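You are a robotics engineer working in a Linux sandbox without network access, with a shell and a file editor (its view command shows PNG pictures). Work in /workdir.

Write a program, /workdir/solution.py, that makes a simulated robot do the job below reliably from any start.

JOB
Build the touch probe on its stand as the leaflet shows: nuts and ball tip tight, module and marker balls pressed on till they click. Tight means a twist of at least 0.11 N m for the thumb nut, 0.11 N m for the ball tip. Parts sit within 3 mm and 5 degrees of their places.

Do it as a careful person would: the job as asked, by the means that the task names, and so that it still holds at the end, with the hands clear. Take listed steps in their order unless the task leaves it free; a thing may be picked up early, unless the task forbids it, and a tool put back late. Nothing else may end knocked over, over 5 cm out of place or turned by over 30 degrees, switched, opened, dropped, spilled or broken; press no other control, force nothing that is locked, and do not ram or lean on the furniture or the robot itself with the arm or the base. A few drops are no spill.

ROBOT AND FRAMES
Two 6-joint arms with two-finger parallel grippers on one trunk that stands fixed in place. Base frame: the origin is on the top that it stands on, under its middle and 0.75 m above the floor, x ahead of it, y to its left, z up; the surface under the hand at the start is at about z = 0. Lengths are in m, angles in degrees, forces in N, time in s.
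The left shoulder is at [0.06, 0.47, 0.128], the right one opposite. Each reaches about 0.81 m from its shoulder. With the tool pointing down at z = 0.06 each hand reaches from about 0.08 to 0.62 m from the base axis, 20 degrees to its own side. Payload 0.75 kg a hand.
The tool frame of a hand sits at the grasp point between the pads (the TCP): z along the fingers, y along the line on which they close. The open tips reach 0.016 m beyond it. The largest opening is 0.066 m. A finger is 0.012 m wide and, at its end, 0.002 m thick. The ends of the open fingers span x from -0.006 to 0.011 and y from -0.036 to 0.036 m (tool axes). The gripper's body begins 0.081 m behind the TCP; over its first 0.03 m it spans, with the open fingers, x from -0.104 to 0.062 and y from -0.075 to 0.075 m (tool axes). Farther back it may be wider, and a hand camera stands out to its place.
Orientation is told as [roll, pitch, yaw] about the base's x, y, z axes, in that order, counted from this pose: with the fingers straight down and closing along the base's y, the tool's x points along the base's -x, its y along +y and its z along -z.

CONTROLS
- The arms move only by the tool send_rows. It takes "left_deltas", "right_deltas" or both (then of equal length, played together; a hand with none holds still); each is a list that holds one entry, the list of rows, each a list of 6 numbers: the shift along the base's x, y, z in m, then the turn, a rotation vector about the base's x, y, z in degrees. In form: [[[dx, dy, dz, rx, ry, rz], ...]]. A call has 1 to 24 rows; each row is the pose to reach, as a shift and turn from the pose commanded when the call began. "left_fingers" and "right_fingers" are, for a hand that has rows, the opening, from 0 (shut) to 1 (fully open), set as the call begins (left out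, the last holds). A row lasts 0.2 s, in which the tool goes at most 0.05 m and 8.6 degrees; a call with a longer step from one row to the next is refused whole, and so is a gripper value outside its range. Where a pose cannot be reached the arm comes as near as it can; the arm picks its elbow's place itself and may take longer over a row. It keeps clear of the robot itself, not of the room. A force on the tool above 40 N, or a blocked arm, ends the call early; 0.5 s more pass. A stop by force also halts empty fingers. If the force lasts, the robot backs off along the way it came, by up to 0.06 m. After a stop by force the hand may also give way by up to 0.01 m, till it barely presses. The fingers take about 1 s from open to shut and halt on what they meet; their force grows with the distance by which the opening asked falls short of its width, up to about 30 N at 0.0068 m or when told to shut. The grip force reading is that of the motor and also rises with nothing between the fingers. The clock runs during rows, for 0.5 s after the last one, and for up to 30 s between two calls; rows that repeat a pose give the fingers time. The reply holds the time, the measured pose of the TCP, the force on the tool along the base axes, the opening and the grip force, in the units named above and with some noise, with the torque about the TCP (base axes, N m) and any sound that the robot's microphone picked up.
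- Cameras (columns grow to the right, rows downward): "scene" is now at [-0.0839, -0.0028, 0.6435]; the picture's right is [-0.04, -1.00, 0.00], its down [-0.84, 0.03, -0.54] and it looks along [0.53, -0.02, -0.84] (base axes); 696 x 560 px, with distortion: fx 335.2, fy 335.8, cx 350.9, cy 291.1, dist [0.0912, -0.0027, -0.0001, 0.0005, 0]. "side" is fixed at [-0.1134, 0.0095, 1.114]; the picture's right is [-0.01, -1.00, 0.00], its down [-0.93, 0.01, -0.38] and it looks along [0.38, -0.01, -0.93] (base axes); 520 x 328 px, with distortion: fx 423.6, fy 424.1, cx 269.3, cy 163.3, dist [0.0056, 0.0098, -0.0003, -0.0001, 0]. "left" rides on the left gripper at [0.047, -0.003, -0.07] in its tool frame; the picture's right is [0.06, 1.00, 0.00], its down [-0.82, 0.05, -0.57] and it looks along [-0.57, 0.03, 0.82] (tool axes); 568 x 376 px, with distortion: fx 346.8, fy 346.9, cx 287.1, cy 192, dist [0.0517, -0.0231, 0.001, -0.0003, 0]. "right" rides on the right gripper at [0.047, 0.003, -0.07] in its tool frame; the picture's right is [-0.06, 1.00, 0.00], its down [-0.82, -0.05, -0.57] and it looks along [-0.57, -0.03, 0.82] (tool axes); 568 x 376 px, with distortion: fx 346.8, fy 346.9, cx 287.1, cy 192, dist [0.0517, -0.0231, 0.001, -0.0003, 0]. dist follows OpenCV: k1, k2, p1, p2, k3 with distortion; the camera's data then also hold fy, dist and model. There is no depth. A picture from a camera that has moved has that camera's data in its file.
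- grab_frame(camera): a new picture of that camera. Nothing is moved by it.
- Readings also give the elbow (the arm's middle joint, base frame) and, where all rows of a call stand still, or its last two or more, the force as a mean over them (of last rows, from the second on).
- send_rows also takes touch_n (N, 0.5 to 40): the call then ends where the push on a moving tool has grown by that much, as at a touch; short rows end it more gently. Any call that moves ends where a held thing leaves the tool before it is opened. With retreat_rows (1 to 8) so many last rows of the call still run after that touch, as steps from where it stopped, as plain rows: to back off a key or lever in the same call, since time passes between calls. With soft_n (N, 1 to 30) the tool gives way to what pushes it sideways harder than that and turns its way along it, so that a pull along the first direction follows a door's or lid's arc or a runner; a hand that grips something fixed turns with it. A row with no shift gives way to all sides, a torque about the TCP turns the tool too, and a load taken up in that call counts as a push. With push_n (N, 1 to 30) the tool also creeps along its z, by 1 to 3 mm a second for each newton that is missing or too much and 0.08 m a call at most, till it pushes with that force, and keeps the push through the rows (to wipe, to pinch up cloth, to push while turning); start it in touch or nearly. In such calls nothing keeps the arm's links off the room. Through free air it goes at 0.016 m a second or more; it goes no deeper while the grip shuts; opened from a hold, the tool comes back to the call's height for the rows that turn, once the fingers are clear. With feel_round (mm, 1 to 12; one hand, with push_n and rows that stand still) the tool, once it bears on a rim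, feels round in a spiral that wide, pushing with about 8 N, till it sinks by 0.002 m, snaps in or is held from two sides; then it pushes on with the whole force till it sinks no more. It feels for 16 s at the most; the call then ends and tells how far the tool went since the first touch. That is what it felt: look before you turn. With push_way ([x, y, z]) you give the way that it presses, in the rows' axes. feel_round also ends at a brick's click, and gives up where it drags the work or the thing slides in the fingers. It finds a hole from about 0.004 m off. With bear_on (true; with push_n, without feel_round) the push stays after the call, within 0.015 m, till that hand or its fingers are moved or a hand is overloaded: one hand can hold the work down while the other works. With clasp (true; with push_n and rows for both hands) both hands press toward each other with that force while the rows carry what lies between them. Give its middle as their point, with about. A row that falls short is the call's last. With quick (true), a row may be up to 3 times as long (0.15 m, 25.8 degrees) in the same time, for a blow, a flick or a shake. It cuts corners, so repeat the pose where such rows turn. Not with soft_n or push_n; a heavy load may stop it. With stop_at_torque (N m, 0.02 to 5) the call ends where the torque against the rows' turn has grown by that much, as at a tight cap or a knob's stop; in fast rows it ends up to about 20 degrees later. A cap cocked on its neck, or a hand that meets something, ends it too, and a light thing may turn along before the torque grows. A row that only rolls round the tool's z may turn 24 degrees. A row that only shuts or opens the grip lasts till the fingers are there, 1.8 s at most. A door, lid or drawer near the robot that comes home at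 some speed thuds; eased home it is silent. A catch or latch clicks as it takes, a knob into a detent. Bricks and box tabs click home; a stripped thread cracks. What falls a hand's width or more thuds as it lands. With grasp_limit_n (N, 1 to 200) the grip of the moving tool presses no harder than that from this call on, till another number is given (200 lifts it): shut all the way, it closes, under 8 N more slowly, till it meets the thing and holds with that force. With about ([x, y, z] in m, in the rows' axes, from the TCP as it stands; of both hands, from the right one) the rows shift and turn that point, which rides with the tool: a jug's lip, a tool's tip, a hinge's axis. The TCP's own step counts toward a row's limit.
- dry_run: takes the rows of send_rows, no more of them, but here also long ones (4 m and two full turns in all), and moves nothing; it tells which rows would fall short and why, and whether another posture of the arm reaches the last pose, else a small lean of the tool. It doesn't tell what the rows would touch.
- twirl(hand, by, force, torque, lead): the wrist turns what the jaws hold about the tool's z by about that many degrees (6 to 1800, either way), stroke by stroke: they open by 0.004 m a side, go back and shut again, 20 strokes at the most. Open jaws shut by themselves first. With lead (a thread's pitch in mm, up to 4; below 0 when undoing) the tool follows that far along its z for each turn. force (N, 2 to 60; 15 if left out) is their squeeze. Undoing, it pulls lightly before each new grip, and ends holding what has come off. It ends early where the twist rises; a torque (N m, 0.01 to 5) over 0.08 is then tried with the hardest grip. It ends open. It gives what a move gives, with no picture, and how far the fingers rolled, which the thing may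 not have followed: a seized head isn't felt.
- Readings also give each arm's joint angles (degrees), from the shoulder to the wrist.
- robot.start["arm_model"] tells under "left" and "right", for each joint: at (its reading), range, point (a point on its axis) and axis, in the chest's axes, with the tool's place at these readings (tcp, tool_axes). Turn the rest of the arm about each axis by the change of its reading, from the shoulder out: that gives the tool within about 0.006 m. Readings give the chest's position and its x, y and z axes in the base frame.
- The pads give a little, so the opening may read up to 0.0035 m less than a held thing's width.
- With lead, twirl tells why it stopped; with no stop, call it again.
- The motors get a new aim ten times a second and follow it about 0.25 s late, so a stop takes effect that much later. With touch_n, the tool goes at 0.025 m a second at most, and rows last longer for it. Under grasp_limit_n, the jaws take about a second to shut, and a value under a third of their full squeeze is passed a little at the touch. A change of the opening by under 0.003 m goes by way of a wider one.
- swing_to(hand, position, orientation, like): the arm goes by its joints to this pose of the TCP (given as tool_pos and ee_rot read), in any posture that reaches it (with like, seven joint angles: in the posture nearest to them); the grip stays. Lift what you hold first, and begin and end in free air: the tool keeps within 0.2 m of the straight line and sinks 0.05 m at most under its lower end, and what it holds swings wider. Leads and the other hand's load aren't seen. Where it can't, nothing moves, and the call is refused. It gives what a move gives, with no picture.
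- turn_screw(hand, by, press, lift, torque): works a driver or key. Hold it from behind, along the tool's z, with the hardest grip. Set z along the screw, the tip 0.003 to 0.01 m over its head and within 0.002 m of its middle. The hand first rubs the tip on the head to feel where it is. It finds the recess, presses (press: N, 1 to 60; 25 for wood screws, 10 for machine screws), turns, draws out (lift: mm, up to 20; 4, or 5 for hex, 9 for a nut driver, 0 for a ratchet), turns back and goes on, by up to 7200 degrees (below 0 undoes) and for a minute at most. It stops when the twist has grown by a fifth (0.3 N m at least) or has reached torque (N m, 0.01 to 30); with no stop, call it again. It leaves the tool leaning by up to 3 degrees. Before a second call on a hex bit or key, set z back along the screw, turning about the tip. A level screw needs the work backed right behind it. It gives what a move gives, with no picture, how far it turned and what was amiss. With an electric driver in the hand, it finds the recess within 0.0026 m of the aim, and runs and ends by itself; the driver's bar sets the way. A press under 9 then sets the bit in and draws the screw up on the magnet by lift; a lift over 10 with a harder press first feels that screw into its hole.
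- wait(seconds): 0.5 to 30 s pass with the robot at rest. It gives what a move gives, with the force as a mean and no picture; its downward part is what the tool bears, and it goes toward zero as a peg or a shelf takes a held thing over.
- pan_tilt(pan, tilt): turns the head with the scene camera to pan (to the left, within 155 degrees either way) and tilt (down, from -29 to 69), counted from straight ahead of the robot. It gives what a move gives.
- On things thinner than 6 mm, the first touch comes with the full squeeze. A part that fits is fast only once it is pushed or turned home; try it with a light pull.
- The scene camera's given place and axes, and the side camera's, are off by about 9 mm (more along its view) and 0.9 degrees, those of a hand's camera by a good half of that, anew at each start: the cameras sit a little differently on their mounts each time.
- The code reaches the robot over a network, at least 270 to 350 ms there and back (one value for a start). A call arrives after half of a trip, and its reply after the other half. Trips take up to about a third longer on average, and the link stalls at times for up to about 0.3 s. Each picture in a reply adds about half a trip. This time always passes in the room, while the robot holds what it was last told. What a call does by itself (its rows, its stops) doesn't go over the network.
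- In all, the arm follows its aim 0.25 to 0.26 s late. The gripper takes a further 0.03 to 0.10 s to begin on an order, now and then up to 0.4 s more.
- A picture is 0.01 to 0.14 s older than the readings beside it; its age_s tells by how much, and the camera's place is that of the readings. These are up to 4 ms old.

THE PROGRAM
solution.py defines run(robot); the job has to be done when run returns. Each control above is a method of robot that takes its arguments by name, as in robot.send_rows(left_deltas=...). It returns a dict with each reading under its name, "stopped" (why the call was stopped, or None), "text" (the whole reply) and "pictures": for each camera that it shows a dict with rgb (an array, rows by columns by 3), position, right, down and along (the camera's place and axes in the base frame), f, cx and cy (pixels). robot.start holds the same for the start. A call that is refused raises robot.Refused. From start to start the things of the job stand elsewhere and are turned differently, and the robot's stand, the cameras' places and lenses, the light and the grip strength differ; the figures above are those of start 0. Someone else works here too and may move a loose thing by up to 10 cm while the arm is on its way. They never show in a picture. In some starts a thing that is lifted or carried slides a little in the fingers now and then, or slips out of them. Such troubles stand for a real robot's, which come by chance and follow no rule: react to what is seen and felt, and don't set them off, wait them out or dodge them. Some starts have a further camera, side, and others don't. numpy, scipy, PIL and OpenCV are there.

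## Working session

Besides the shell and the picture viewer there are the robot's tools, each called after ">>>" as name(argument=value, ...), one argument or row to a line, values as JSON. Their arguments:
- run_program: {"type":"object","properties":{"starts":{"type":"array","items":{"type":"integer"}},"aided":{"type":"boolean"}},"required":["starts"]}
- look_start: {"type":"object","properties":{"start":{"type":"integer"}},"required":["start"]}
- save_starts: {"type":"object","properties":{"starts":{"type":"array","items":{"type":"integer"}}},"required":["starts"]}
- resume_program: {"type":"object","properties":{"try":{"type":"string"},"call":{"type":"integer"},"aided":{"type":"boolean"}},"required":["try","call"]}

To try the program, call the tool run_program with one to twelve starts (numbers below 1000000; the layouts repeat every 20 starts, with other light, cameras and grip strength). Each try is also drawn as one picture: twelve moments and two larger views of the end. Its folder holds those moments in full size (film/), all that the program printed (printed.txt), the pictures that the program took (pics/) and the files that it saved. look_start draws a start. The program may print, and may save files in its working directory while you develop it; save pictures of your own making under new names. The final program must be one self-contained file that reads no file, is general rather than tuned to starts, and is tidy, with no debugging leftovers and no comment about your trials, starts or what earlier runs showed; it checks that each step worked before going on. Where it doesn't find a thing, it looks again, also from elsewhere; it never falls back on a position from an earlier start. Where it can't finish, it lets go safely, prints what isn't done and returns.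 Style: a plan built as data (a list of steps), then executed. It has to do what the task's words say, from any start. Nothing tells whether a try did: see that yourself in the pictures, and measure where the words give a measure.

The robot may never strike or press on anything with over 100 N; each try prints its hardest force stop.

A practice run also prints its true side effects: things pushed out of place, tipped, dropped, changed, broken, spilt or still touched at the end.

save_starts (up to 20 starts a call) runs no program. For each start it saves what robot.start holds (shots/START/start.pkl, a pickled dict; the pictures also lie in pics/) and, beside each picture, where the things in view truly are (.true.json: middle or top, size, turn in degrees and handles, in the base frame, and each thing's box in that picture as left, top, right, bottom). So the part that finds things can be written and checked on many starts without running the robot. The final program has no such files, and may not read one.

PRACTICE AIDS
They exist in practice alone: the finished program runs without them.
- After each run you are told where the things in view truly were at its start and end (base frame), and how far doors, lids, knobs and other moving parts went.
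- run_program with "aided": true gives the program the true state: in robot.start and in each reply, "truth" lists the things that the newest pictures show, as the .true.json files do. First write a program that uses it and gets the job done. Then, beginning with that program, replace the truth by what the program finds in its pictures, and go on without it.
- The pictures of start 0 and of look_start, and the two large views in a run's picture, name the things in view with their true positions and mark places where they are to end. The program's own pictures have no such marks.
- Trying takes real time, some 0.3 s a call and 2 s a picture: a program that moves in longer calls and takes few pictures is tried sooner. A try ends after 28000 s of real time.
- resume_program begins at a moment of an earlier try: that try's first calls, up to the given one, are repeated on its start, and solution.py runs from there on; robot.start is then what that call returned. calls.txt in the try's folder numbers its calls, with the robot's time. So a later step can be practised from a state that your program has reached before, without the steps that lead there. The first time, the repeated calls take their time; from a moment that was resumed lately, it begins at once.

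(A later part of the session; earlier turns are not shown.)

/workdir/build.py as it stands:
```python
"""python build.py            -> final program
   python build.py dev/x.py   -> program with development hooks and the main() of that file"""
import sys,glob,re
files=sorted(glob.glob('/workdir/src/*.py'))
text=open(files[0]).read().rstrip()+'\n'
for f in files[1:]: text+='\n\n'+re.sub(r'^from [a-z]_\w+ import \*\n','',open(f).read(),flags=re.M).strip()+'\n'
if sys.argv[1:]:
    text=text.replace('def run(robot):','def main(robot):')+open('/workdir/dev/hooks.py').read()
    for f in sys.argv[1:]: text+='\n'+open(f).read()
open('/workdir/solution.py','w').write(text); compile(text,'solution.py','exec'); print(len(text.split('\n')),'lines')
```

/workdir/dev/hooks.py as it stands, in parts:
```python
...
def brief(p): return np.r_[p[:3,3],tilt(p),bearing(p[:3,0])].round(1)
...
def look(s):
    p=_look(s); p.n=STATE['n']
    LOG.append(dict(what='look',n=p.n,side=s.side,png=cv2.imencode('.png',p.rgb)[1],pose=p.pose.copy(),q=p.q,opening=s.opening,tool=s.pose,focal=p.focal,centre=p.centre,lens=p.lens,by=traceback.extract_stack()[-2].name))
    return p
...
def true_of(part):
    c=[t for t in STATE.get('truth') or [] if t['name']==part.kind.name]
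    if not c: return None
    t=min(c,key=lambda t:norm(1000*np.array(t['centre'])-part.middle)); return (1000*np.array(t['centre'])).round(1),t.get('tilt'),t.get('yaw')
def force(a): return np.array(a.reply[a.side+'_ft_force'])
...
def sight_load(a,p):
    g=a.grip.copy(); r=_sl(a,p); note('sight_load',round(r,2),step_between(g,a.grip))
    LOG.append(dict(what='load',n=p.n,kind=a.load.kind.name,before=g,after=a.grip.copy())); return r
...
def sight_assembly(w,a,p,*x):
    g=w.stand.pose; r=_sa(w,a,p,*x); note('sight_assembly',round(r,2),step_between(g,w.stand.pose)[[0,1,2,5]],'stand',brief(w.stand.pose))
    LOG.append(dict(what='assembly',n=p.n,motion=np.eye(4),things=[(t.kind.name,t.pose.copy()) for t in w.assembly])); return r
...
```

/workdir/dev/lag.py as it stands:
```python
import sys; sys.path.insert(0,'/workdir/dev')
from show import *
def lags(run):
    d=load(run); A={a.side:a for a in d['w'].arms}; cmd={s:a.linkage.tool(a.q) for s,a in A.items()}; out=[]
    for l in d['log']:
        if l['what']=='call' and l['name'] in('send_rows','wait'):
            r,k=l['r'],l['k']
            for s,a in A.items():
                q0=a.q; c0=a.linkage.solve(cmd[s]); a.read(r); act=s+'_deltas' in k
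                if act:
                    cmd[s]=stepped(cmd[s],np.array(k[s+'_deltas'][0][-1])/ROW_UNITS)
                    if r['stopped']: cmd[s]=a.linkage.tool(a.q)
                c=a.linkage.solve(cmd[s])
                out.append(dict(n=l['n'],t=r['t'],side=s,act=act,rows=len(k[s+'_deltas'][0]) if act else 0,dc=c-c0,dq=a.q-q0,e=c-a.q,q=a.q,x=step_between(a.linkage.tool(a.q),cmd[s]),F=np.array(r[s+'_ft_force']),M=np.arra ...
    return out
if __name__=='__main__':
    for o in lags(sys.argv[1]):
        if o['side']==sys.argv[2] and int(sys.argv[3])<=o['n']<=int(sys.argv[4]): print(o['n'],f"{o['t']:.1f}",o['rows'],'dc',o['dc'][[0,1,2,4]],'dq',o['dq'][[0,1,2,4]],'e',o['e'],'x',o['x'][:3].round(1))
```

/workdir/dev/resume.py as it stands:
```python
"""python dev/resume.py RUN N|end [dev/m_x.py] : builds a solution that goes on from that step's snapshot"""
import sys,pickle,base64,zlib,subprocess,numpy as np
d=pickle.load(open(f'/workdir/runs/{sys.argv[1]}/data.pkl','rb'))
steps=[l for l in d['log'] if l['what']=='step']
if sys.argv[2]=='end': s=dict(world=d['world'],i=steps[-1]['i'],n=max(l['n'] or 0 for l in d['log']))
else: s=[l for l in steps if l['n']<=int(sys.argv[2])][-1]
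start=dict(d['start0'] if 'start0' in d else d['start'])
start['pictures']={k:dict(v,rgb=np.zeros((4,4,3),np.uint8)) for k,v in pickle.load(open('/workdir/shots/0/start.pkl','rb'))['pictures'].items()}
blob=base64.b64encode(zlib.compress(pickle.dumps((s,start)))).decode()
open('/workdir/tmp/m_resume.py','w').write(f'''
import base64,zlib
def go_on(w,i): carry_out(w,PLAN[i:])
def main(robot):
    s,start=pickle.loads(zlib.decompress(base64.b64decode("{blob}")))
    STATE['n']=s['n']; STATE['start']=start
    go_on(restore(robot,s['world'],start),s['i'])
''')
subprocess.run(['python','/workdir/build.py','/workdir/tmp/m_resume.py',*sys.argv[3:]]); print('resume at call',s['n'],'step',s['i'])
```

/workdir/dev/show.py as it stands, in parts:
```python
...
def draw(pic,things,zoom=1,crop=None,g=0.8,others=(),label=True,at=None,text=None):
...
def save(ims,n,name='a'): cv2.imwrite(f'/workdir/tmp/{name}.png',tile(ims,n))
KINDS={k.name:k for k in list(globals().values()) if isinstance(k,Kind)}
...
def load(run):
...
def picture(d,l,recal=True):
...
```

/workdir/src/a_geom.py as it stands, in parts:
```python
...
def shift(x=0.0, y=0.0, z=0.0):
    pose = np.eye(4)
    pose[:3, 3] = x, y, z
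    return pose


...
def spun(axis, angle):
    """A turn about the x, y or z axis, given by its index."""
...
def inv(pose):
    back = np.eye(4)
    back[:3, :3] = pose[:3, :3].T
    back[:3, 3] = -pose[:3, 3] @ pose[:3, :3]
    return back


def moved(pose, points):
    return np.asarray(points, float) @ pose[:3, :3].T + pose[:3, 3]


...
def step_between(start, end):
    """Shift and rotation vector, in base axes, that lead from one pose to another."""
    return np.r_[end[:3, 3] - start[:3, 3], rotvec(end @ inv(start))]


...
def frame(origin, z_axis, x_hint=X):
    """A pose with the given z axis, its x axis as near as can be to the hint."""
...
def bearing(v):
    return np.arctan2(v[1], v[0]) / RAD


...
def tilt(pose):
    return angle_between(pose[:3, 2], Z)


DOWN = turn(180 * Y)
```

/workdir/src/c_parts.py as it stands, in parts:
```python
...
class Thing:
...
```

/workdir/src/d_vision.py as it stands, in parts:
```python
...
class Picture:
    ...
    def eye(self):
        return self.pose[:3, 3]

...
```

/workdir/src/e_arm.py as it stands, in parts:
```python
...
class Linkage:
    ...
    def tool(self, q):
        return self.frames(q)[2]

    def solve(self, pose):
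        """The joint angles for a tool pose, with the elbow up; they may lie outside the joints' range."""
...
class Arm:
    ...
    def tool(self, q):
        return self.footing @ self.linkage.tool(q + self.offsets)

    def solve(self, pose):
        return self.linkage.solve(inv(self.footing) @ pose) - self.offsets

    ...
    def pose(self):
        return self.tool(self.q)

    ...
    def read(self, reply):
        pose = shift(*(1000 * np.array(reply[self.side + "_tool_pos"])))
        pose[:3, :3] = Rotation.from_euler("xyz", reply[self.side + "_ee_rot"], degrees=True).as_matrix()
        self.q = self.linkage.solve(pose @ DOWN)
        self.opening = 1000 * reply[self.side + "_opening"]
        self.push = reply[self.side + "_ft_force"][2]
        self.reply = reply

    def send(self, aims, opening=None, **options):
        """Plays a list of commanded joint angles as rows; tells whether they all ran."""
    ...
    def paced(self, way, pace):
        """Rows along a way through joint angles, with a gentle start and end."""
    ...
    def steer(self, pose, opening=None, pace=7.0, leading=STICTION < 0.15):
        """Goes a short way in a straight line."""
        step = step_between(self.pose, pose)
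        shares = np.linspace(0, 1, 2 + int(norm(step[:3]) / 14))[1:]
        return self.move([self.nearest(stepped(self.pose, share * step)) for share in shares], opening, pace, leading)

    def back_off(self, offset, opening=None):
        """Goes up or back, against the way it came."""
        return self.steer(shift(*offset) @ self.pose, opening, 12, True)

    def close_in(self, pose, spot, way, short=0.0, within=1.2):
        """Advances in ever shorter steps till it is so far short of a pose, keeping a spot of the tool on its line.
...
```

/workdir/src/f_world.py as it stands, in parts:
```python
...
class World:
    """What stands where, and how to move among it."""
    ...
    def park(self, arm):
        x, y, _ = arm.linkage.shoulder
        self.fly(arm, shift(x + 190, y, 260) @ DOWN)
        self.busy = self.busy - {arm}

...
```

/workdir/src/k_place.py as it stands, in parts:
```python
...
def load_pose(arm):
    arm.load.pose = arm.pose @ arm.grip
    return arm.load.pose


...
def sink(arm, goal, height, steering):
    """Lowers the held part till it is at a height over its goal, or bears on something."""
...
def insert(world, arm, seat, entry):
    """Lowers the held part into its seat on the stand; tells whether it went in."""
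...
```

>>> resume_program(
  try="014_start20",
  call=472,
  aided=true,
)

```text
start 20: the program ran to its end; ended at 882 s after 6 calls; force stops 0; side effects: probe plate is still touched; picture: runs/015_start20/film.png
truly, at the start (base frame, m): sensor ring middle [0.361, 0.393, 0.014], turned 42.0 degrees; load cell middle [0.157, -0.05, 0.007], turned 175.0 degrees; load cell middle [0.304, -0.153, 0.007], turned -30.0 degrees; load cell middle [0.232, -0.383, 0.015], turned -109.0 degrees; tool plate middle [0.385, 0.216, 0.054], turned 26.0 degrees; spring bush middle [0.153, -0.199, 0.005], turned -177.0 degrees; spring bush middle [0.23, -0.341, 0.013], turned 76.0 degrees; spring bush middle [0.432, -0.162, 0.005], turned -141.0 degrees; probe stem middle [0.411, -0.445, 0.036], turned 119.0 degrees; marker star middle [0.191, 0.218, 0.015], turned 157.0 degrees; amplifier module middle [0.245, 0.436, 0.02], turned -174.0 degrees; thumb nut middle [0.441, -0.107, 0.008], turned 146.0 degrees; thumb nut middle [0.436, -0.225, 0.016], turned 170.0 degrees; thumb nut middle [0.262, -0.125, 0.008], turned 28.0 degrees; ball tip middle [0.261, -0.456, 0.032], turned 66.0 degrees; marker ball middle [0.199, -0.25, 0.02], turned 104.0 degrees
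truly, at the end (base frame, m): sensor ring middle [0.28, 0.001, 0.042], turned 30.0 degrees; load cell middle [0.297, 0.029, 0.05], turned -170.0 degrees; load cell middle [0.247, 0.0, 0.05], turned 0.0 degrees; load cell middle [0.297, -0.029, 0.05], turned -110.0 degrees; tool plate middle [0.284, 0.007, 0.109], turned 30.0 degrees; spring bush middle [0.262, 0.032, 0.073], turned -156.0 degrees; spring bush middle [0.263, -0.03, 0.081], turned 99.0 degrees; spring bush middle [0.316, 0.001, 0.073], turned -89.0 degrees; probe stem middle [0.411, -0.445, 0.036], turned 119.0 degrees; marker star middle [0.191, 0.218, 0.015], turned 157.0 degrees; amplifier module middle [0.28, 0.001, 0.042], turned 91.0 degrees; thumb nut middle [0.316, 0.001, 0.088], turned -53.0 degrees; thumb nut middle [0.436, -0.225, 0.016], turned 170.0 degrees; thumb nut middle [0.262, -0.125, 0.008], turned 28.0 degrees; ball tip middle [0.261, -0.456, 0.032], turned 66.0 degrees; marker ball middle [0.199, -0.25, 0.02], turned 104.0 degrees
post bearing in tool 12.0 q [ 63.45 -44.09  51.19  -4.52  78.28  48.86]
t: 842.9
left_tool_pos: [0.2512, 0.4753, 0.2876]
left_ee_rot: [1.9, -3.4, -0.5]
left_ft_force: [-0.4, 0.6, -1.1]
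left_mean force: [0.04, 0.13, 0.0]
left_moment: [0.02, 0.0, 0.0]
left_opening: 0.0159
left_gripper_force: 0.0
left_joint angles: [0.4, -32.6, 0.0, 108.4, -1.9, 100.9, -0.5]
left_elbow: [-0.051, 0.4721, 0.4122]
right_tool_pos: [0.3115, 0.0001, 0.1009]
right_ee_rot: [4.6, -4.8, -24.8]
right_ft_force: [-0.6, 0.9, 1.4]
right_mean force: [0.44, 1.11, 2.94]
right_moment: [-0.16, 0.01, -0.03]
right_opening: 0.0296
right_gripper_force: 0.0
right_joint angles: [63.6, 34.6, 0.0, 63.4, -4.7, 77.3, 89.0]
right_elbow: [0.1564, -0.2738, 0.3405]
chest position: [0.0, -0.0002, 0.128]
chest axes: [[1.0, 0.0, 0.0], [0.0, 1.0, 0.0], [0.0, 0.0, 1.0]]
head pan, tilt: [0.2, 52.7]
fingers rolled: 40.0
strokes: 1
[ 63.6  -44.15  52.15  -4.77  77.29  89.07] [311.3   -1.61 101.11] 29.6 [-0.6  0.9  1.4]
(array([316.,   0.,  88.]), 0, -25.0)
{'stopped': 'the grip shut on nothing', 't': 878.8, 'fingers rolled': 11.0, 'strokes': 2}
[ 62.98 -49.9   61.79  -2.17  71.14 165.66] [300.04 -16.63 101.97] 0.5 [-0.7  0.6  2.8]
(array([316.,   1.,  88.]), 0, -53.0)
{'stopped': 'the jaws are shut, and hold nothing', 't': 881.6}
[ 62.98 -50.04  62.06  -2.21  70.8  165.59] [300.13 -16.63 101.97] 0.3 [0.6 1.6 3. ]
(array([316.,   1.,  88.]), 0, -53.0)
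real 66 calls 66
```

```bash
cd /workdir; cat > dev/m_x.py <<'E'
def go_on(w,i):
    a=[a for a in w.arms if a.load][0]; a.read(w.robot.start); part=a.load
    post=bearing(moved(inv(a.pose),w.stand.pose[:3,3])); mid=a.q[5]+post
    R=np.eye(6)[5]; base=a.aim.copy(); base[5]=mid; S=36; z0=a.pose[2,3]
    for k in range(26):
        a.send([a.aim]*2+list(np.linspace(a.aim,base-S*R,5)[1:]),27); p0=a.pose[:3,3]; t0=a.reply['t']
        base=a.solve(shift(z=-0.3)@a.tool(base))
        a.send([a.aim]*2+list(np.linspace(a.aim,base+S*R,5)[1:]),0,stop_at_torque=0.2); r=a.reply
        s=f"{k} {r['t']-t0:.1f} {p0.round(1)} {(a.pose[:3,3]-p0).round(1)} o{a.opening:.1f} r{a.q[5]-mid:.1f} F{force(a)} M{r[a.side+'_moment'][2]} {r.get('heard') or ''} {(r['stopped'] or '')[:90]}"
        if k%5==4 or r['stopped']:
            a.look(); part.pose=w.stand.pose@shift(36,0,80); s+=str(true_of(part))
        print(s)
E
python dev/resume.py 014_start20 end dev/m_x.py
```

```text
1559 lines
resume at call 472 step 9
```

>>> resume_program(
  try="014_start20",
  call=472,
  aided=true,
)

```text
start 20: the program ran to its end; ended at 965 s after 57 calls; force stops 0; side effects: probe nut0 is still touched; probe plate is still touched; picture: runs/016_start20/film.png
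truly, at the start (base frame, m): sensor ring middle [0.361, 0.393, 0.014], turned 42.0 degrees; load cell middle [0.157, -0.05, 0.007], turned 175.0 degrees; load cell middle [0.304, -0.153, 0.007], turned -30.0 degrees; load cell middle [0.232, -0.383, 0.015], turned -109.0 degrees; tool plate middle [0.385, 0.216, 0.054], turned 26.0 degrees; spring bush middle [0.153, -0.199, 0.005], turned -177.0 degrees; spring bush middle [0.23, -0.341, 0.013], turned 76.0 degrees; spring bush middle [0.432, -0.162, 0.005], turned -141.0 degrees; probe stem middle [0.411, -0.445, 0.036], turned 119.0 degrees; marker star middle [0.191, 0.218, 0.015], turned 157.0 degrees; amplifier module middle [0.245, 0.436, 0.02], turned -174.0 degrees; thumb nut middle [0.441, -0.107, 0.008], turned 146.0 degrees; thumb nut middle [0.436, -0.225, 0.016], turned 170.0 degrees; thumb nut middle [0.262, -0.125, 0.008], turned 28.0 degrees; ball tip middle [0.261, -0.456, 0.032], turned 66.0 degrees; marker ball middle [0.199, -0.25, 0.02], turned 104.0 degrees
truly, at the end (base frame, m): sensor ring middle [0.283, -0.002, 0.042], turned 27.0 degrees; tool plate middle [0.283, 0.0, 0.105], turned 27.0 degrees; spring bush middle [0.267, 0.029, 0.069], turned -164.0 degrees; spring bush middle [0.263, -0.033, 0.072], turned 96.0 degrees; spring bush middle [0.319, -0.005, 0.071], turned -103.0 degrees; probe stem middle [0.411, -0.445, 0.036], turned 119.0 degrees; marker star middle [0.191, 0.218, 0.015], turned 157.0 degrees; thumb nut middle [0.319, -0.005, 0.085], turned 147.0 degrees; thumb nut middle [0.436, -0.225, 0.016], turned 170.0 degrees; thumb nut middle [0.262, -0.125, 0.008], turned 28.0 degrees; ball tip middle [0.261, -0.456, 0.032], turned 66.0 degrees; marker ball middle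 [0.199, -0.25, 0.02], turned 104.0 degrees; marker ball middle [0.173, -0.108, 0.012], turned 170.0 degrees; flange stand middle [0.283, -0.003, 0.042], turned -93.0 degrees; cardboard obstacle middle [0.569, -0.071, 0.1], turned -89.0 degrees; cardboard flap middle [0.571, -0.193, 0.064], turned to -0.0 degrees (shut 0.0, open 150.0)
truly, parts that move: cardboard flap turns from 0 (shut) to 150 (open) degrees: -0 at the start, -0 to -0 on the way, -0 at the end; right table drawer slides from 0 (shut) to 330 (open) mm: 0 at the start, 0 to 0 on the way, 0 at the end
0 2.2 [310.8  -1.1 102.9] [ 1.1  0.2 -0. ] o18.5 r35.5 F[ 2.   4.5 -0.1] M0.09  
1 2.3 [308.4  -1.8  98.2] [1.7 0.4 0.1] o17.1 r34.7 F[ 0.4 -1.5  0.3] M0.28  
2 2.3 [310.1  -3.1  95.5] [ 3.2 -0.8  0.7] o18.2 r34.9 F[ 0.5 -1.6  0.1] M0.25  
3 2.2 [311.8  -3.6  95.2] [ 4.1 -1.9  0.4] o18.4 r35.6 F[ 1.3 -2.  -0.3] M0.1  
4 2.5 [312.3  -3.5  95.2] [ 3.  -1.7  0.2] o18.3 r35.4 F[ 0.9 -2.4  0.1] M0.17  (array([318.,  -4.,  87.]), 0, 147.0)
5 2.2 [311.2  -3.9  93.5] [ 4.2 -1.4  0.8] o18.6 r35.2 F[-0.3 -2.7 -0.3] M0.18  
6 2.2 [311.9  -3.9  93.6] [ 3.2 -1.3  1. ] o18.4 r35.1 F[ 0.9 -3.6 -0.3] M0.22  
7 2.2 [311.6  -4.   92.6] [ 3.7 -1.3  0.8] o18.5 r35.3 F[ 0.7 -1.8 -0.4] M0.14  
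8 2.6 [311.7  -3.8  92.4] [ 3.3 -1.5  0.5] o18.1 r35.4 F[ 0.4 -1.8 -1.1] M0.18  
9 2.2 [312.   -4.4  92.2] [ 3.6 -1.6  0.8] o18.1 r35.5 F[3.8 0.7 0.1] M0.11  (array([319.,  -5.,  87.]), 0, -34.0)
10 2.3 [311.3  -4.9  92.6] [ 4.  -0.4  1. ] o18.2 r34.9 F[-0.5 -4.6  0.3] M0.25  
11 2.4 [312.6  -4.   91.8] [ 3.2 -2.  -0.2] o18.1 r35.3 F[ 2.4 -1.  -0.3] M0.16  
12 2.2 [311.6  -4.6  91.6] [ 4.2 -1.5  0.6] o18.3 r35.2 F[ 0.7 -2.6 -0.9] M0.22  
13 2.5 [311.7  -4.8  90.4] [ 4.  -1.2  1.1] o18.3 r35.3 F[ 0.8 -3.7 -0.7] M0.16  
14 2.5 [311.9  -4.5  90.6] [ 3.9 -1.8  0.9] o17.8 r35.4 F[-0.2 -1.8 -1.4] M0.17  (array([319.,  -5.,  86.]), 0, 147.0)
15 2.4 [312.   -4.3  90.2] [ 3.7 -1.9  0.6] o18.2 r35.3 F[1.5 1.  0.4] M0.18  
16 2.5 [312.4  -4.1  90.1] [ 4.  -2.4  0.7] o18.1 r35.5 F[ 0.4 -3.8 -0.4] M0.18  
17 2.3 [312.1  -4.2  90.3] [ 3.9 -1.9  0.7] o18.0 r35.4 F[ 1.9 -1.1 -0.2] M0.19  
18 2.4 [312.1  -4.5  89.9] [ 3.7 -1.7  1. ] o17.9 r35.5 F[ 1.1 -0.9  0.2] M0.17  
19 2.3 [311.8  -5.   88.7] [ 3.6 -0.7  1.1] o18.6 r34.8 F[ 0.2 -3.6  0.5] M0.22  (array([319.,  -5.,  86.]), 0, -13.0)
20 2.2 [312.7  -3.7  89.5] [ 3.8 -3.   0.1] o18.1 r35.1 F[ 0.3 -3.7 -0.5] M0.19  
21 2.4 [312.2  -4.   90.2] [ 3.8 -2.4  0.2] o18.0 r35.6 F[3.6 2.1 2.2] M0.16  
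22 2.4 [312.1  -4.3  89.9] [ 4.1 -2.2  0.6] o17.9 r35.5 F[ 1.7 -2.9  0.1] M0.15  
23 2.8 [312.2  -4.3  88.9] [ 3.9 -2.   1.1] o17.9 r35.6 F[-0.1 -3.6  0. ] M0.14  
24 2.8 [312.3  -4.3  89. ] [ 3.9 -2.1  0.4] o17.8 r35.4 F[ 1.2 -1.  -0.1] M0.19  (array([319.,  -5.,  86.]), 0, -177.0)
25 2.5 [311.7  -4.6  89.3] [ 4.3 -1.7  0.4] o18.2 r35.3 F[ 2.3 -1.6 -0.9] M0.18  
real 221 calls 220
```

```bash
cd /workdir; ls runs/016_start20 runs/016_start20/film runs/016_start20/pics; python - <<'E'
import cv2,glob,numpy as np
fs=sorted(glob.glob('/workdir/runs/016_start20/pics/*.png'))
ims=[cv2.imread(f) for f in fs if 'right' in f]
print([cv2.imread(f).shape for f in sorted(glob.glob('/workdir/runs/016_start20/film/*'))][-3:])
cv2.imwrite('/workdir/tmp/a.png',np.hstack([ims[0],ims[-1]]))
E
```

```text
runs/016_start20:
calls.txt
data.pkl
film
film.png
notes.txt
pics
printed.txt
solution.py

runs/016_start20/film:
00_835s.png
01_835s.png
02_880s.png
03_880s.png
04_880s.png
05_880s.png
06_928s.png
07_928s.png
08_928s.png
09_928s.png
10_965s.png
11_965s.png

runs/016_start20/pics:
536_right.json
536_right.png
548_right.json
548_right.png
559_right.json
559_right.png
571_right.json
571_right.png
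582_right.json
582_right.png
[(400, 640, 3), (400, 640, 3), (400, 640, 3)]
```

View /workdir/tmp/a.png

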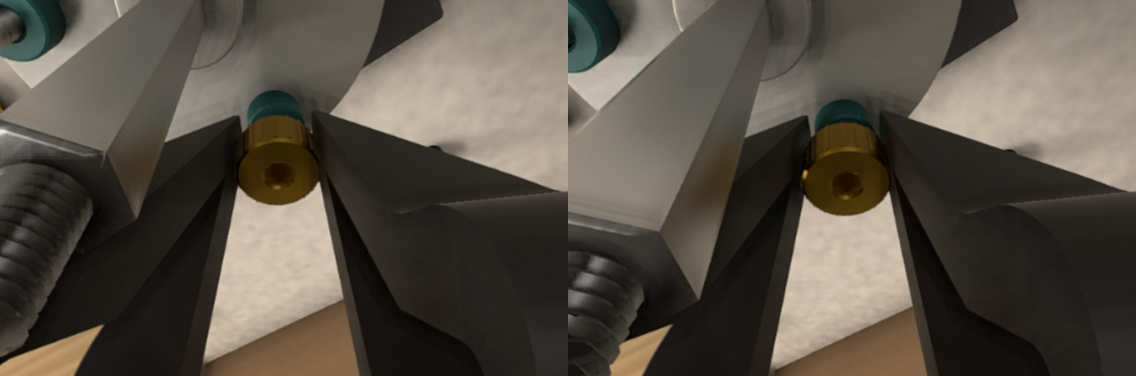

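View /workdir/runs/016_start20/film.png

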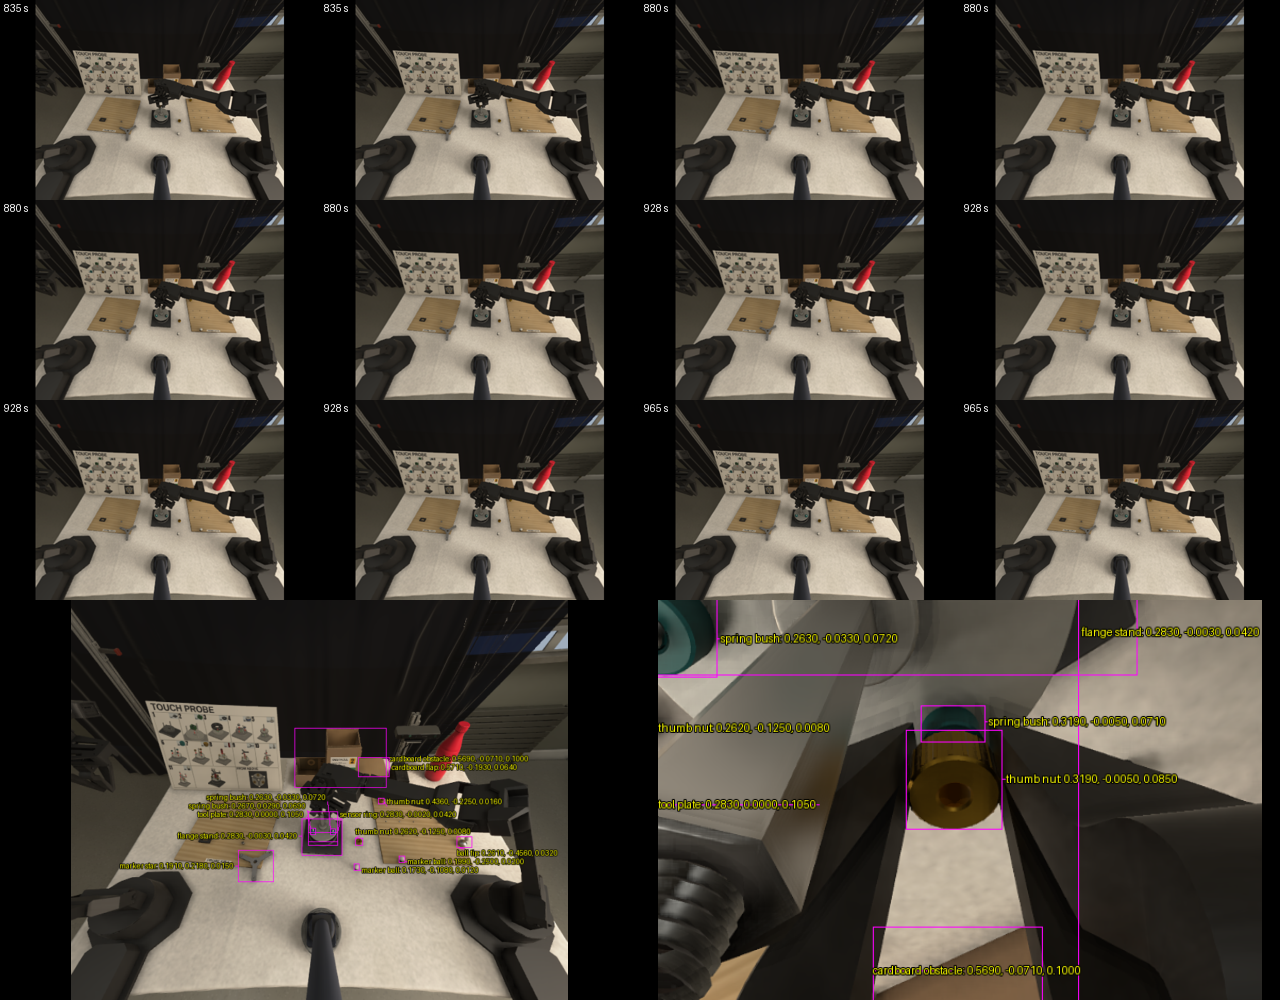

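```bash
cd /workdir
python dev/lag.py 014_start20 right 459 472; cat > dev/fric.py <<'E'
from lag import *
L=[]
for run in sys.argv[1:]:
    d=load(run); by={l['n']:l['by'] for l in d['log'] if l['what']=='call'}
    L+=[o for o in lags(run) if o['act'] and 'steer' in by[o['n']] and o['F'][2]<3.5 and 'sink' not in by[o['n']] and 'back_off' not in by[o['n']]]
im=np.full((600,1200,3),255,np.uint8)
for j in range(6):
    cx,cy=200+400*(j%3),150+300*(j//3)
    for g in(-1,-.5,0,.5,1):
        c=(0,0,0) if g==0 else (210,210,210)
        cv2.line(im,(cx-190,int(cy-g*130)),(cx+190,int(cy-g*130)),c); cv2.line(im,(int(cx+g*130),cy-140),(int(cx+g*130),cy+140),c)
    for o in L:
        x=o['e'][j]+o['dq'][j]; y=o['dq'][j]
        if abs(x)<1.5 and abs(y)<1.1: cv2.circle(im,(int(cx+x*130),int(cy-y*130)),1,(0,0,255) if o['side']=='left' else (255,0,0),-1)
cv2.imwrite('/workdir/tmp/a.png',im)
E
python dev/fric.py 014_start20 014_start34 014_start23
```

```text
459 819.3 20 dc [ 17.78  10.41 -33.84  30.53] dq [ 18.     6.59 -30.1   26.84] e [ 0.04  1.29 -2.78  0.01  1.37  0.35] x [0.9 2.6 1.8]
460 821.1 4 dc [ -0.55  -8.26  16.38 -13.01] dq [ -0.37  -5.74  14.2  -11.88] e [-0.14 -1.23 -0.6   0.04  0.24 -0.14] x [ 1.5  0.3 14.7]
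462 823.4 4 dc [  2.42  -5.27  11.9  -11.9 ] dq [  2.11  -5.53  12.1  -12.01] e [ 0.17 -0.98 -0.81 -0.42  0.35  0.27] x [ 0.8  1.9 13.6]
463 824.8 3 dc [ 0.13  0.17  0.68 -0.49] dq [ 0.18 -0.14  1.23 -1.06] e [ 0.11 -0.67 -1.36 -0.3   0.92  0.34] x [ 1.1  2.  13.6]
464 826.0 2 dc [-0.18  0.38 -0.3   0.45] dq [ 0.04  0.02 -0.11  0.83] e [-0.1  -0.31 -1.55  0.02  0.54  0.12] x [ 2.7  3.4 11.3]
465 827.3 2 dc [-0.1   0.33 -0.41 -0.53] dq [-0.07 -0.02 -0.38 -0.25] e [-0.13  0.04 -1.57 -0.04  0.26 -0.3 ] x [3.6 4.  8.3]
466 828.5 2 dc [-0.03  0.34  0.08 -0.18] dq [-0.05  0.03 -0.15 -0.54] e [-0.11  0.35 -1.34 -0.21  0.62 -0.07] x [2.9 1.9 4. ]
467 829.8 2 dc [ 0.03  0.26 -0.2   1.05] dq [-0.02 -0.    0.06  0.75] e [-0.06  0.61 -1.6  -0.04  0.92  0.1 ] x [2.  2.3 2.9]
468 831.3 3 dc [ 0.15  0.31  0.16 -0.57] dq [-0.    0.29 -0.15  0.15] e [ 0.09  0.63 -1.29  0.18  0.2   0.01] x [0.6 4.5 1.1]
469 832.4 1 dc [ 0.04  0.01  0.15 -0.35] dq [ 0.05 -0.06  0.18 -0.85] e [ 0.09  0.71 -1.32  0.25  0.69 -0.01] x [-0.3  3.1  0.4]
470 833.8 3 dc [-0.    0.16  0.61 -0.23] dq [-0.03  0.07  0.27 -0.28] e [ 0.11  0.8  -0.98  0.07  0.74  0.31] x [-0.6  1.6 -2.4]
471 835.3 3 dc [ 0.02  0.13  0.45 -0.09] dq [-0.    0.21  0.01  0.2 ] e [ 0.14  0.72 -0.54 -0.2   0.44  0.47] x [-0.3  0.6 -3.8]
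472 836.5 2 dc [ 0.02 -0.05  0.57 -0.46] dq [ 0.07  0.06  0.6  -0.41] e [ 0.1   0.61 -0.57 -0.15  0.39  0.19] x [ 0.   0.8 -2.6]
```

View /workdir/tmp/a.png

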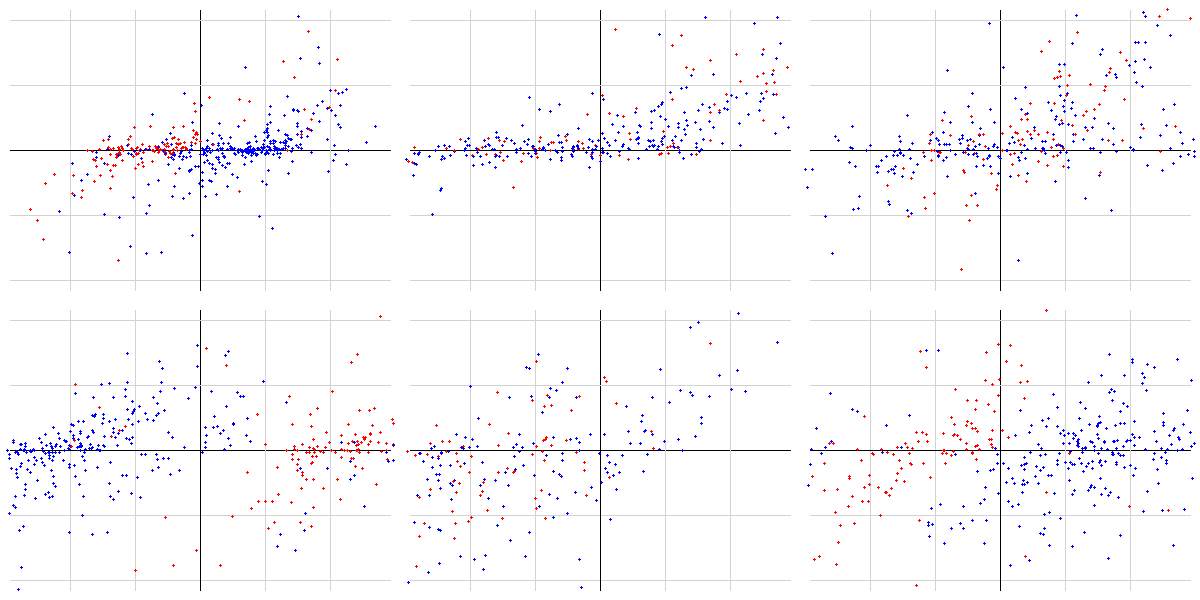

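```bash
cd /workdir; cat > dev/m_ident.py <<'E'
def main(robot):
    w=World(robot); a=w.arms[1]; w.park(w.arms[0]); rng=np.random.default_rng(1)
    A=np.array([0.45,1.7,1.0,0.6,1.2,1.0])
    for pose in (shift(310,-20,110)@spun(2,40)@DOWN,shift(300,-330,150)@spun(2,-60)@DOWN):
        q0=a.linkage.solve(pose); a.send(a.paced([a.aim,q0],40))
        for n,amp in ((0,0),(8,1),(16,1),(16,1.6)):
            E=[]
            for k in range(7):
                far=a.linkage.solve(shift(*rng.uniform(-15,15,3))@pose); q=a.linkage.solve(shift(*rng.uniform(-2,2,3))@pose)
                a.send([far,far,(far+q)/2,q,q]+[q+(-1)**i*amp*A*s for i,s in enumerate(np.linspace(1,0.2,n))]+[q])
                E.append(np.r_[a.aim-a.q,step_between(a.linkage.tool(a.aim),a.linkage.tool(a.q))[:3]])
            print(n,amp,'mean',np.mean(E,0),'std',np.std(E,0))
E
python build.py dev/m_ident.py
```

```text
1551 lines
```

>>> run_program(
  starts=[0,14],
  aided=true,
)

```text
start 0: the program ran to its end; ended at 83 s after 24 calls; force stops 0; side effects: none; picture: runs/017_start0/film.png
truly, at the start (base frame, m): sensor ring middle [0.361, 0.393, 0.014], turned 42.0 degrees; load cell middle [0.157, -0.05, 0.007], turned 175.0 degrees; load cell middle [0.304, -0.153, 0.007], turned -30.0 degrees; load cell middle [0.232, -0.383, 0.015], turned -109.0 degrees; tool plate middle [0.385, 0.216, 0.054], turned 26.0 degrees; spring bush middle [0.153, -0.199, 0.005], turned -177.0 degrees; spring bush middle [0.23, -0.341, 0.013], turned 76.0 degrees; spring bush middle [0.432, -0.162, 0.005], turned -141.0 degrees; probe stem middle [0.411, -0.445, 0.036], turned 119.0 degrees; marker star middle [0.191, 0.218, 0.015], turned 157.0 degrees; amplifier module middle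 [0.245, 0.436, 0.02], turned -174.0 degrees; thumb nut middle [0.441, -0.107, 0.008], turned 146.0 degrees; thumb nut middle [0.436, -0.225, 0.016], turned 170.0 degrees; thumb nut middle [0.262, -0.125, 0.008], turned 28.0 degrees; ball tip middle [0.261, -0.456, 0.032], turned 66.0 degrees; marker ball middle [0.199, -0.25, 0.02], turned 104.0 degrees
truly, at the end (base frame, m): sensor ring middle [0.361, 0.393, 0.014], turned 42.0 degrees; load cell middle [0.157, -0.05, 0.007], turned 175.0 degrees; load cell middle [0.304, -0.153, 0.007], turned -30.0 degrees; load cell middle [0.232, -0.383, 0.015], turned -109.0 degrees; tool plate middle [0.385, 0.216, 0.054], turned 26.0 degrees; spring bush middle [0.153, -0.199, 0.005], turned -177.0 degrees; spring bush middle [0.23, -0.341, 0.013], turned 76.0 degrees; spring bush middle [0.432, -0.162, 0.005], turned -141.0 degrees; marker star middle [0.191, 0.218, 0.015], turned 157.0 degrees; amplifier module middle [0.245, 0.436, 0.02], turned -174.0 degrees; thumb nut middle [0.441, -0.107, 0.008], turned 146.0 degrees; thumb nut middle [0.436, -0.225, 0.016], turned 170.0 degrees; thumb nut middle [0.262, -0.125, 0.008], turned 28.0 degrees; ball tip middle [0.261, -0.456, 0.032], turned 66.0 degrees; marker ball middle [0.199, -0.25, 0.02], turned 104.0 degrees; marker ball middle [0.173, -0.108, 0.012], turned 170.0 degrees
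0 0 mean [ 0.25 -0.48 -0.6  -0.58  0.17  0.29 -0.81 -1.94 -7.41] std [0.12 0.77 0.5  0.03 0.2  0.2  1.08 1.14 4.76]
8 1 mean [ 0.27 -0.4  -0.58 -0.54  0.23  0.31 -0.35 -1.78 -6.56] std [0.11 0.26 0.48 0.05 0.28 0.13 1.38 0.65 2.51]
16 1 mean [ 0.21 -0.24 -0.72 -0.55  0.35  0.29 -0.91 -1.59 -5.83] std [0.07 0.2  0.17 0.02 0.15 0.1  0.27 0.87 2.44]
Traceback (most recent call last):
  File "solution.py", line 1470, in call
    t=time.time(); r=getattr(s.robot,name)(**k); STATE['n']+=1
                     ~~~~~~~~~~~~~~~~~~~~~^^^^^
Refused: row 7 steps farther than a row can; nothing moved
real 36 calls 35

start 14: the program ran to its end; ended at 82 s after 24 calls; force stops 0; side effects: none; picture: runs/017_start14/film.png
truly, at the start (base frame, m): sensor ring middle [0.373, 0.401, 0.014], turned -179.0 degrees; load cell middle [0.459, -0.457, 0.015], turned 178.0 degrees; load cell middle [0.406, -0.157, 0.007], turned 59.0 degrees; load cell middle [0.309, -0.552, 0.007], turned 78.0 degrees; tool plate middle [0.439, 0.195, 0.054], turned -36.0 degrees; spring bush middle [0.254, -0.473, 0.013], turned -79.0 degrees; spring bush middle [0.207, -0.352, 0.005], turned -75.0 degrees; spring bush middle [0.295, -0.329, 0.013], turned 148.0 degrees; probe stem middle [0.372, -0.214, 0.028], turned 26.0 degrees; marker star middle [0.28, 0.185, 0.015], turned 160.0 degrees; amplifier module middle [0.263, 0.369, 0.02], turned 153.0 degrees; thumb nut middle [0.49, -0.424, 0.016], turned -7.0 degrees; thumb nut middle [0.503, -0.231, 0.008], turned 85.0 degrees; thumb nut middle [0.242, -0.213, 0.008], turned -53.0 degrees; ball tip middle [0.346, -0.159, 0.024], turned 84.0 degrees; marker ball middle [0.383, -0.407, 0.02], turned -158.0 degrees
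truly, at the end (base frame, m): sensor ring middle [0.373, 0.401, 0.014], turned -179.0 degrees; load cell middle [0.459, -0.457, 0.015], turned 178.0 degrees; load cell middle [0.406, -0.157, 0.007], turned 59.0 degrees; load cell middle [0.309, -0.552, 0.007], turned 78.0 degrees; tool plate middle [0.439, 0.195, 0.054], turned -36.0 degrees; spring bush middle [0.254, -0.473, 0.013], turned -79.0 degrees; spring bush middle [0.207, -0.352, 0.005], turned -75.0 degrees; spring bush middle [0.295, -0.329, 0.013], turned 148.0 degrees; probe stem middle [0.372, -0.214, 0.028], turned 26.0 degrees; marker star middle [0.28, 0.185, 0.015], turned 160.0 degrees; amplifier module middle [0.263, 0.369, 0.02], turned 153.0 degrees; thumb nut middle [0.49, -0.424, 0.016], turned -7.0 degrees; thumb nut middle [0.503, -0.231, 0.008], turned 85.0 degrees; thumb nut middle [0.242, -0.213, 0.008], turned -53.0 degrees; ball tip middle [0.346, -0.159, 0.024], turned 84.0 degrees; marker ball middle [0.383, -0.407, 0.02], turned -158.0 degrees
0 0 mean [ 0.21 -0.37 -1.03 -0.57  0.51  0.3  -1.33 -2.29 -8.59] std [0.15 0.73 0.3  0.02 0.16 0.19 1.21 0.82 5.13]
8 1 mean [ 0.17 -0.28 -1.   -0.5   0.46  0.32 -1.44 -2.22 -7.71] std [0.06 0.15 0.1  0.08 0.09 0.06 0.62 0.45 1.5 ]
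16 1 mean [ 0.21 -0.33 -0.93 -0.5   0.47  0.27 -1.01 -2.12 -7.77] std [0.05 0.16 0.24 0.06 0.15 0.09 0.52 0.48 0.62]
Traceback (most recent call last):
  File "solution.py", line 1470, in call
    t=time.time(); r=getattr(s.robot,name)(**k); STATE['n']+=1
                     ~~~~~~~~~~~~~~~~~~~~~^^^^^
Refused: row 7 steps farther than a row can; nothing moved
real 35 calls 34
```

```bash
cd /workdir
cat > dev/m_x.py <<'E'
def odd(r): return {x:y for x,y in r.items() if not x.startswith(('left','right','chest','head')) and x not in('text','truth','pictures') and y}
def go_on(w,i):
    a=[a for a in w.arms if a.load][0]; a.read(w.robot.start); part=a.load
    goal=w.stand.pose@shift(36,0,74); goal=frame(goal[:3,3],Z,load_pose(a)[:3,0])
    for k,off in enumerate(((2,0),(0,-2.5),(-1.5,1.5),(0,3))):
        a.back_off(30*Z); a.steer(shift(z=28)@goal@inv(a.grip),leading=True); p=a.look(); sight_load(a,p); load_pose(a); sight_assembly(w,a,p,[part]); print('tilt',tilt(load_pose(a)).round(1),true_of(part),brief(w.stand.pose))
        goal[:2,3]=moved(w.stand.pose,[36,0,0])[:2]
        aim=shift(*off)@goal
        a.close_in(aim@inv(a.grip),a.grip[:3,3],-Z,13,0.8); sink(a,aim,5,True); print('touch',(load_pose(a)-goal)[:3,3],force(a),a.reply['t'])
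        a.send([a.aim]*2,push_n=6,feel_round=4); print('   ',(load_pose(a)-goal)[:3,3],force(a),odd(a.reply))
E
python dev/resume.py 014_start20 end dev/m_x.py; cat > dev/v_zoom.py <<'E'
import sys; sys.path.insert(0,'/workdir/dev')
from show import *
# usage: run:n,n,n ...   zoomed in-hand fits
ims=[]
for arg in sys.argv[1:]:
    run,ns=arg.split(':'); d=load(run)
    for e in d['log']:
        if e['what']=='load' and (ns=='all' or ns in e['kind'] or str(e['n']) in ns.split(',')):
            l=[l for l in d['looks'] if l['n']==e['n']][-1]; p=picture(d,l,False)
            ims.append(draw(p,[Thing(KINDS[e['kind']],p.tool@e['after'])],2,crop=280,text=f'{run[-2:]} {l["n"]} {tilt(e["after"]):.0f}',g=0.6))
save(ims,min(len(ims),4))
E
```

```text
1557 lines
resume at call 472 step 9
```

>>> resume_program(
  try="014_start20",
  call=472,
  aided=true,
)

```text
start 20: the program ran to its end; ended at 964 s after 54 calls; force stops 0; side effects: probe nut0 is still touched; probe bush0 does not stay where it was left; probe bush1 does not stay where it was left; probe plate does not stay where it was left; picture: runs/018_start20/film.png
truly, at the start (base frame, m): sensor ring middle [0.361, 0.393, 0.014], turned 42.0 degrees; load cell middle [0.157, -0.05, 0.007], turned 175.0 degrees; load cell middle [0.304, -0.153, 0.007], turned -30.0 degrees; load cell middle [0.232, -0.383, 0.015], turned -109.0 degrees; tool plate middle [0.385, 0.216, 0.054], turned 26.0 degrees; spring bush middle [0.153, -0.199, 0.005], turned -177.0 degrees; spring bush middle [0.23, -0.341, 0.013], turned 76.0 degrees; spring bush middle [0.432, -0.162, 0.005], turned -141.0 degrees; probe stem middle [0.411, -0.445, 0.036], turned 119.0 degrees; marker star middle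 [0.191, 0.218, 0.015], turned 157.0 degrees; amplifier module middle [0.245, 0.436, 0.02], turned -174.0 degrees; thumb nut middle [0.441, -0.107, 0.008], turned 146.0 degrees; thumb nut middle [0.436, -0.225, 0.016], turned 170.0 degrees; thumb nut middle [0.262, -0.125, 0.008], turned 28.0 degrees; ball tip middle [0.261, -0.456, 0.032], turned 66.0 degrees; marker ball middle [0.199, -0.25, 0.02], turned 104.0 degrees
truly, at the end (base frame, m): sensor ring middle [0.284, -0.005, 0.042], turned 25.0 degrees; tool plate middle [0.29, -0.006, 0.106], turned 25.0 degrees; spring bush middle [0.269, 0.027, 0.074], turned -163.0 degrees; spring bush middle [0.263, -0.035, 0.074], turned 94.0 degrees; probe stem middle [0.411, -0.445, 0.036], turned 119.0 degrees; marker star middle [0.191, 0.218, 0.015], turned 157.0 degrees; thumb nut middle [0.318, 0.009, 0.075], turned 13.0 degrees; thumb nut middle [0.436, -0.225, 0.016], turned 170.0 degrees; thumb nut middle [0.262, -0.125, 0.008], turned 28.0 degrees; ball tip middle [0.261, -0.456, 0.032], turned 66.0 degrees; marker ball middle [0.199, -0.25, 0.02], turned 104.0 degrees; marker ball middle [0.173, -0.108, 0.012], turned 170.0 degrees; marker ball middle [0.422, 0.031, 0.012], turned 45.0 degrees; flange stand middle [0.284, -0.006, 0.042], turned -95.0 degrees; cardboard obstacle middle [0.569, -0.071, 0.1], turned -89.0 degrees; probe parts board middle [0.318, 0.308, 0.009], turned -97.0 degrees
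truly, parts that move: cardboard flap turns from 0 (shut) to 150 (open) degrees: -0 at the start, -0 to -0 on the way, -0 at the end
tilt 0.2 (array([316.,   2., 112.]), 2, 13.0) [278.7  -0.7   0.    0.    0.1]
touch [ 2.25  2.04 10.61] [2.4 3.6 7. ] 854.4
    [4.57 8.84 1.53] [-0.8 -2.7 -3.1] {'stopped': 'stopped in row 2 (right hand): it sank and bears again, or is held from two sides; the commanded pose is now the measured one', 't': 868.3, 'the right tool went since the first touch': [0.0023, 0.007, -0.0089], 'stopped in row 2 (right hand)': 'it sank and bears again, or is held from two sides; the commanded pose is now the measured one'}
tilt 0.8 (array([316.,   1., 122.]), 3, 13.0) [278.7  -0.7   0.    0.    0.1]
touch [ 0.45 -2.89  6.11] [1.2 2.3 7.1] 888.4
    [ 0.88 -2.92  4.93] [ 4.1 11.8  6.6] {'t': 905.4, 'the right tool went since the first touch': [-0.0001, -0.0005, -0.0014]}
tilt 0.3 (array([316.,   1., 114.]), 2, 13.0) [278.7  -0.7   0.    0.    0.1]
touch [-1.6   2.11  3.97] [2.  1.8 0.6] 920.0
    [ -0.3   11.53 -11.04] [-1.3 -2.3  1.7] {'stopped': 'stopped in row 2 (right hand): it sank and bears again, or is held from two sides; the commanded pose is now the measured one', 't': 935.1, 'the right tool went since the first touch': [0.0004, 0.0069, -0.0096], 'stopped in row 2 (right hand)': 'it sank and bears again, or is held from two sides; the commanded pose is now the measured one'}
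tilt 1.8 (array([317.,   4., 127.]), 1, 13.0) [278.7  -0.7   0.    0.    0.1]
touch [-0.53  2.94  3.64] [ 0.  -1.3  0.5] 954.6
    [ 2.76  8.57 -6.75] [ 0.2 -1.6  2.7] {'stopped': 'stopped in row 2 (right hand): it sank and bears again, or is held from two sides; the commanded pose is now the measured one', 't': 963.5, 'the right tool went since the first touch': [0.0012, 0.0034, -0.0056], 'stopped in row 2 (right hand)': 'it sank and bears again, or is held from two sides; the commanded pose is now the measured one'}
real 131 calls 130
```

```bash
cd /workdir; python dev/v_zoom.py 014_start20:nut 014_start34:nut 018_start20:all 014_start20:314,213
```

```text
(no output)
```

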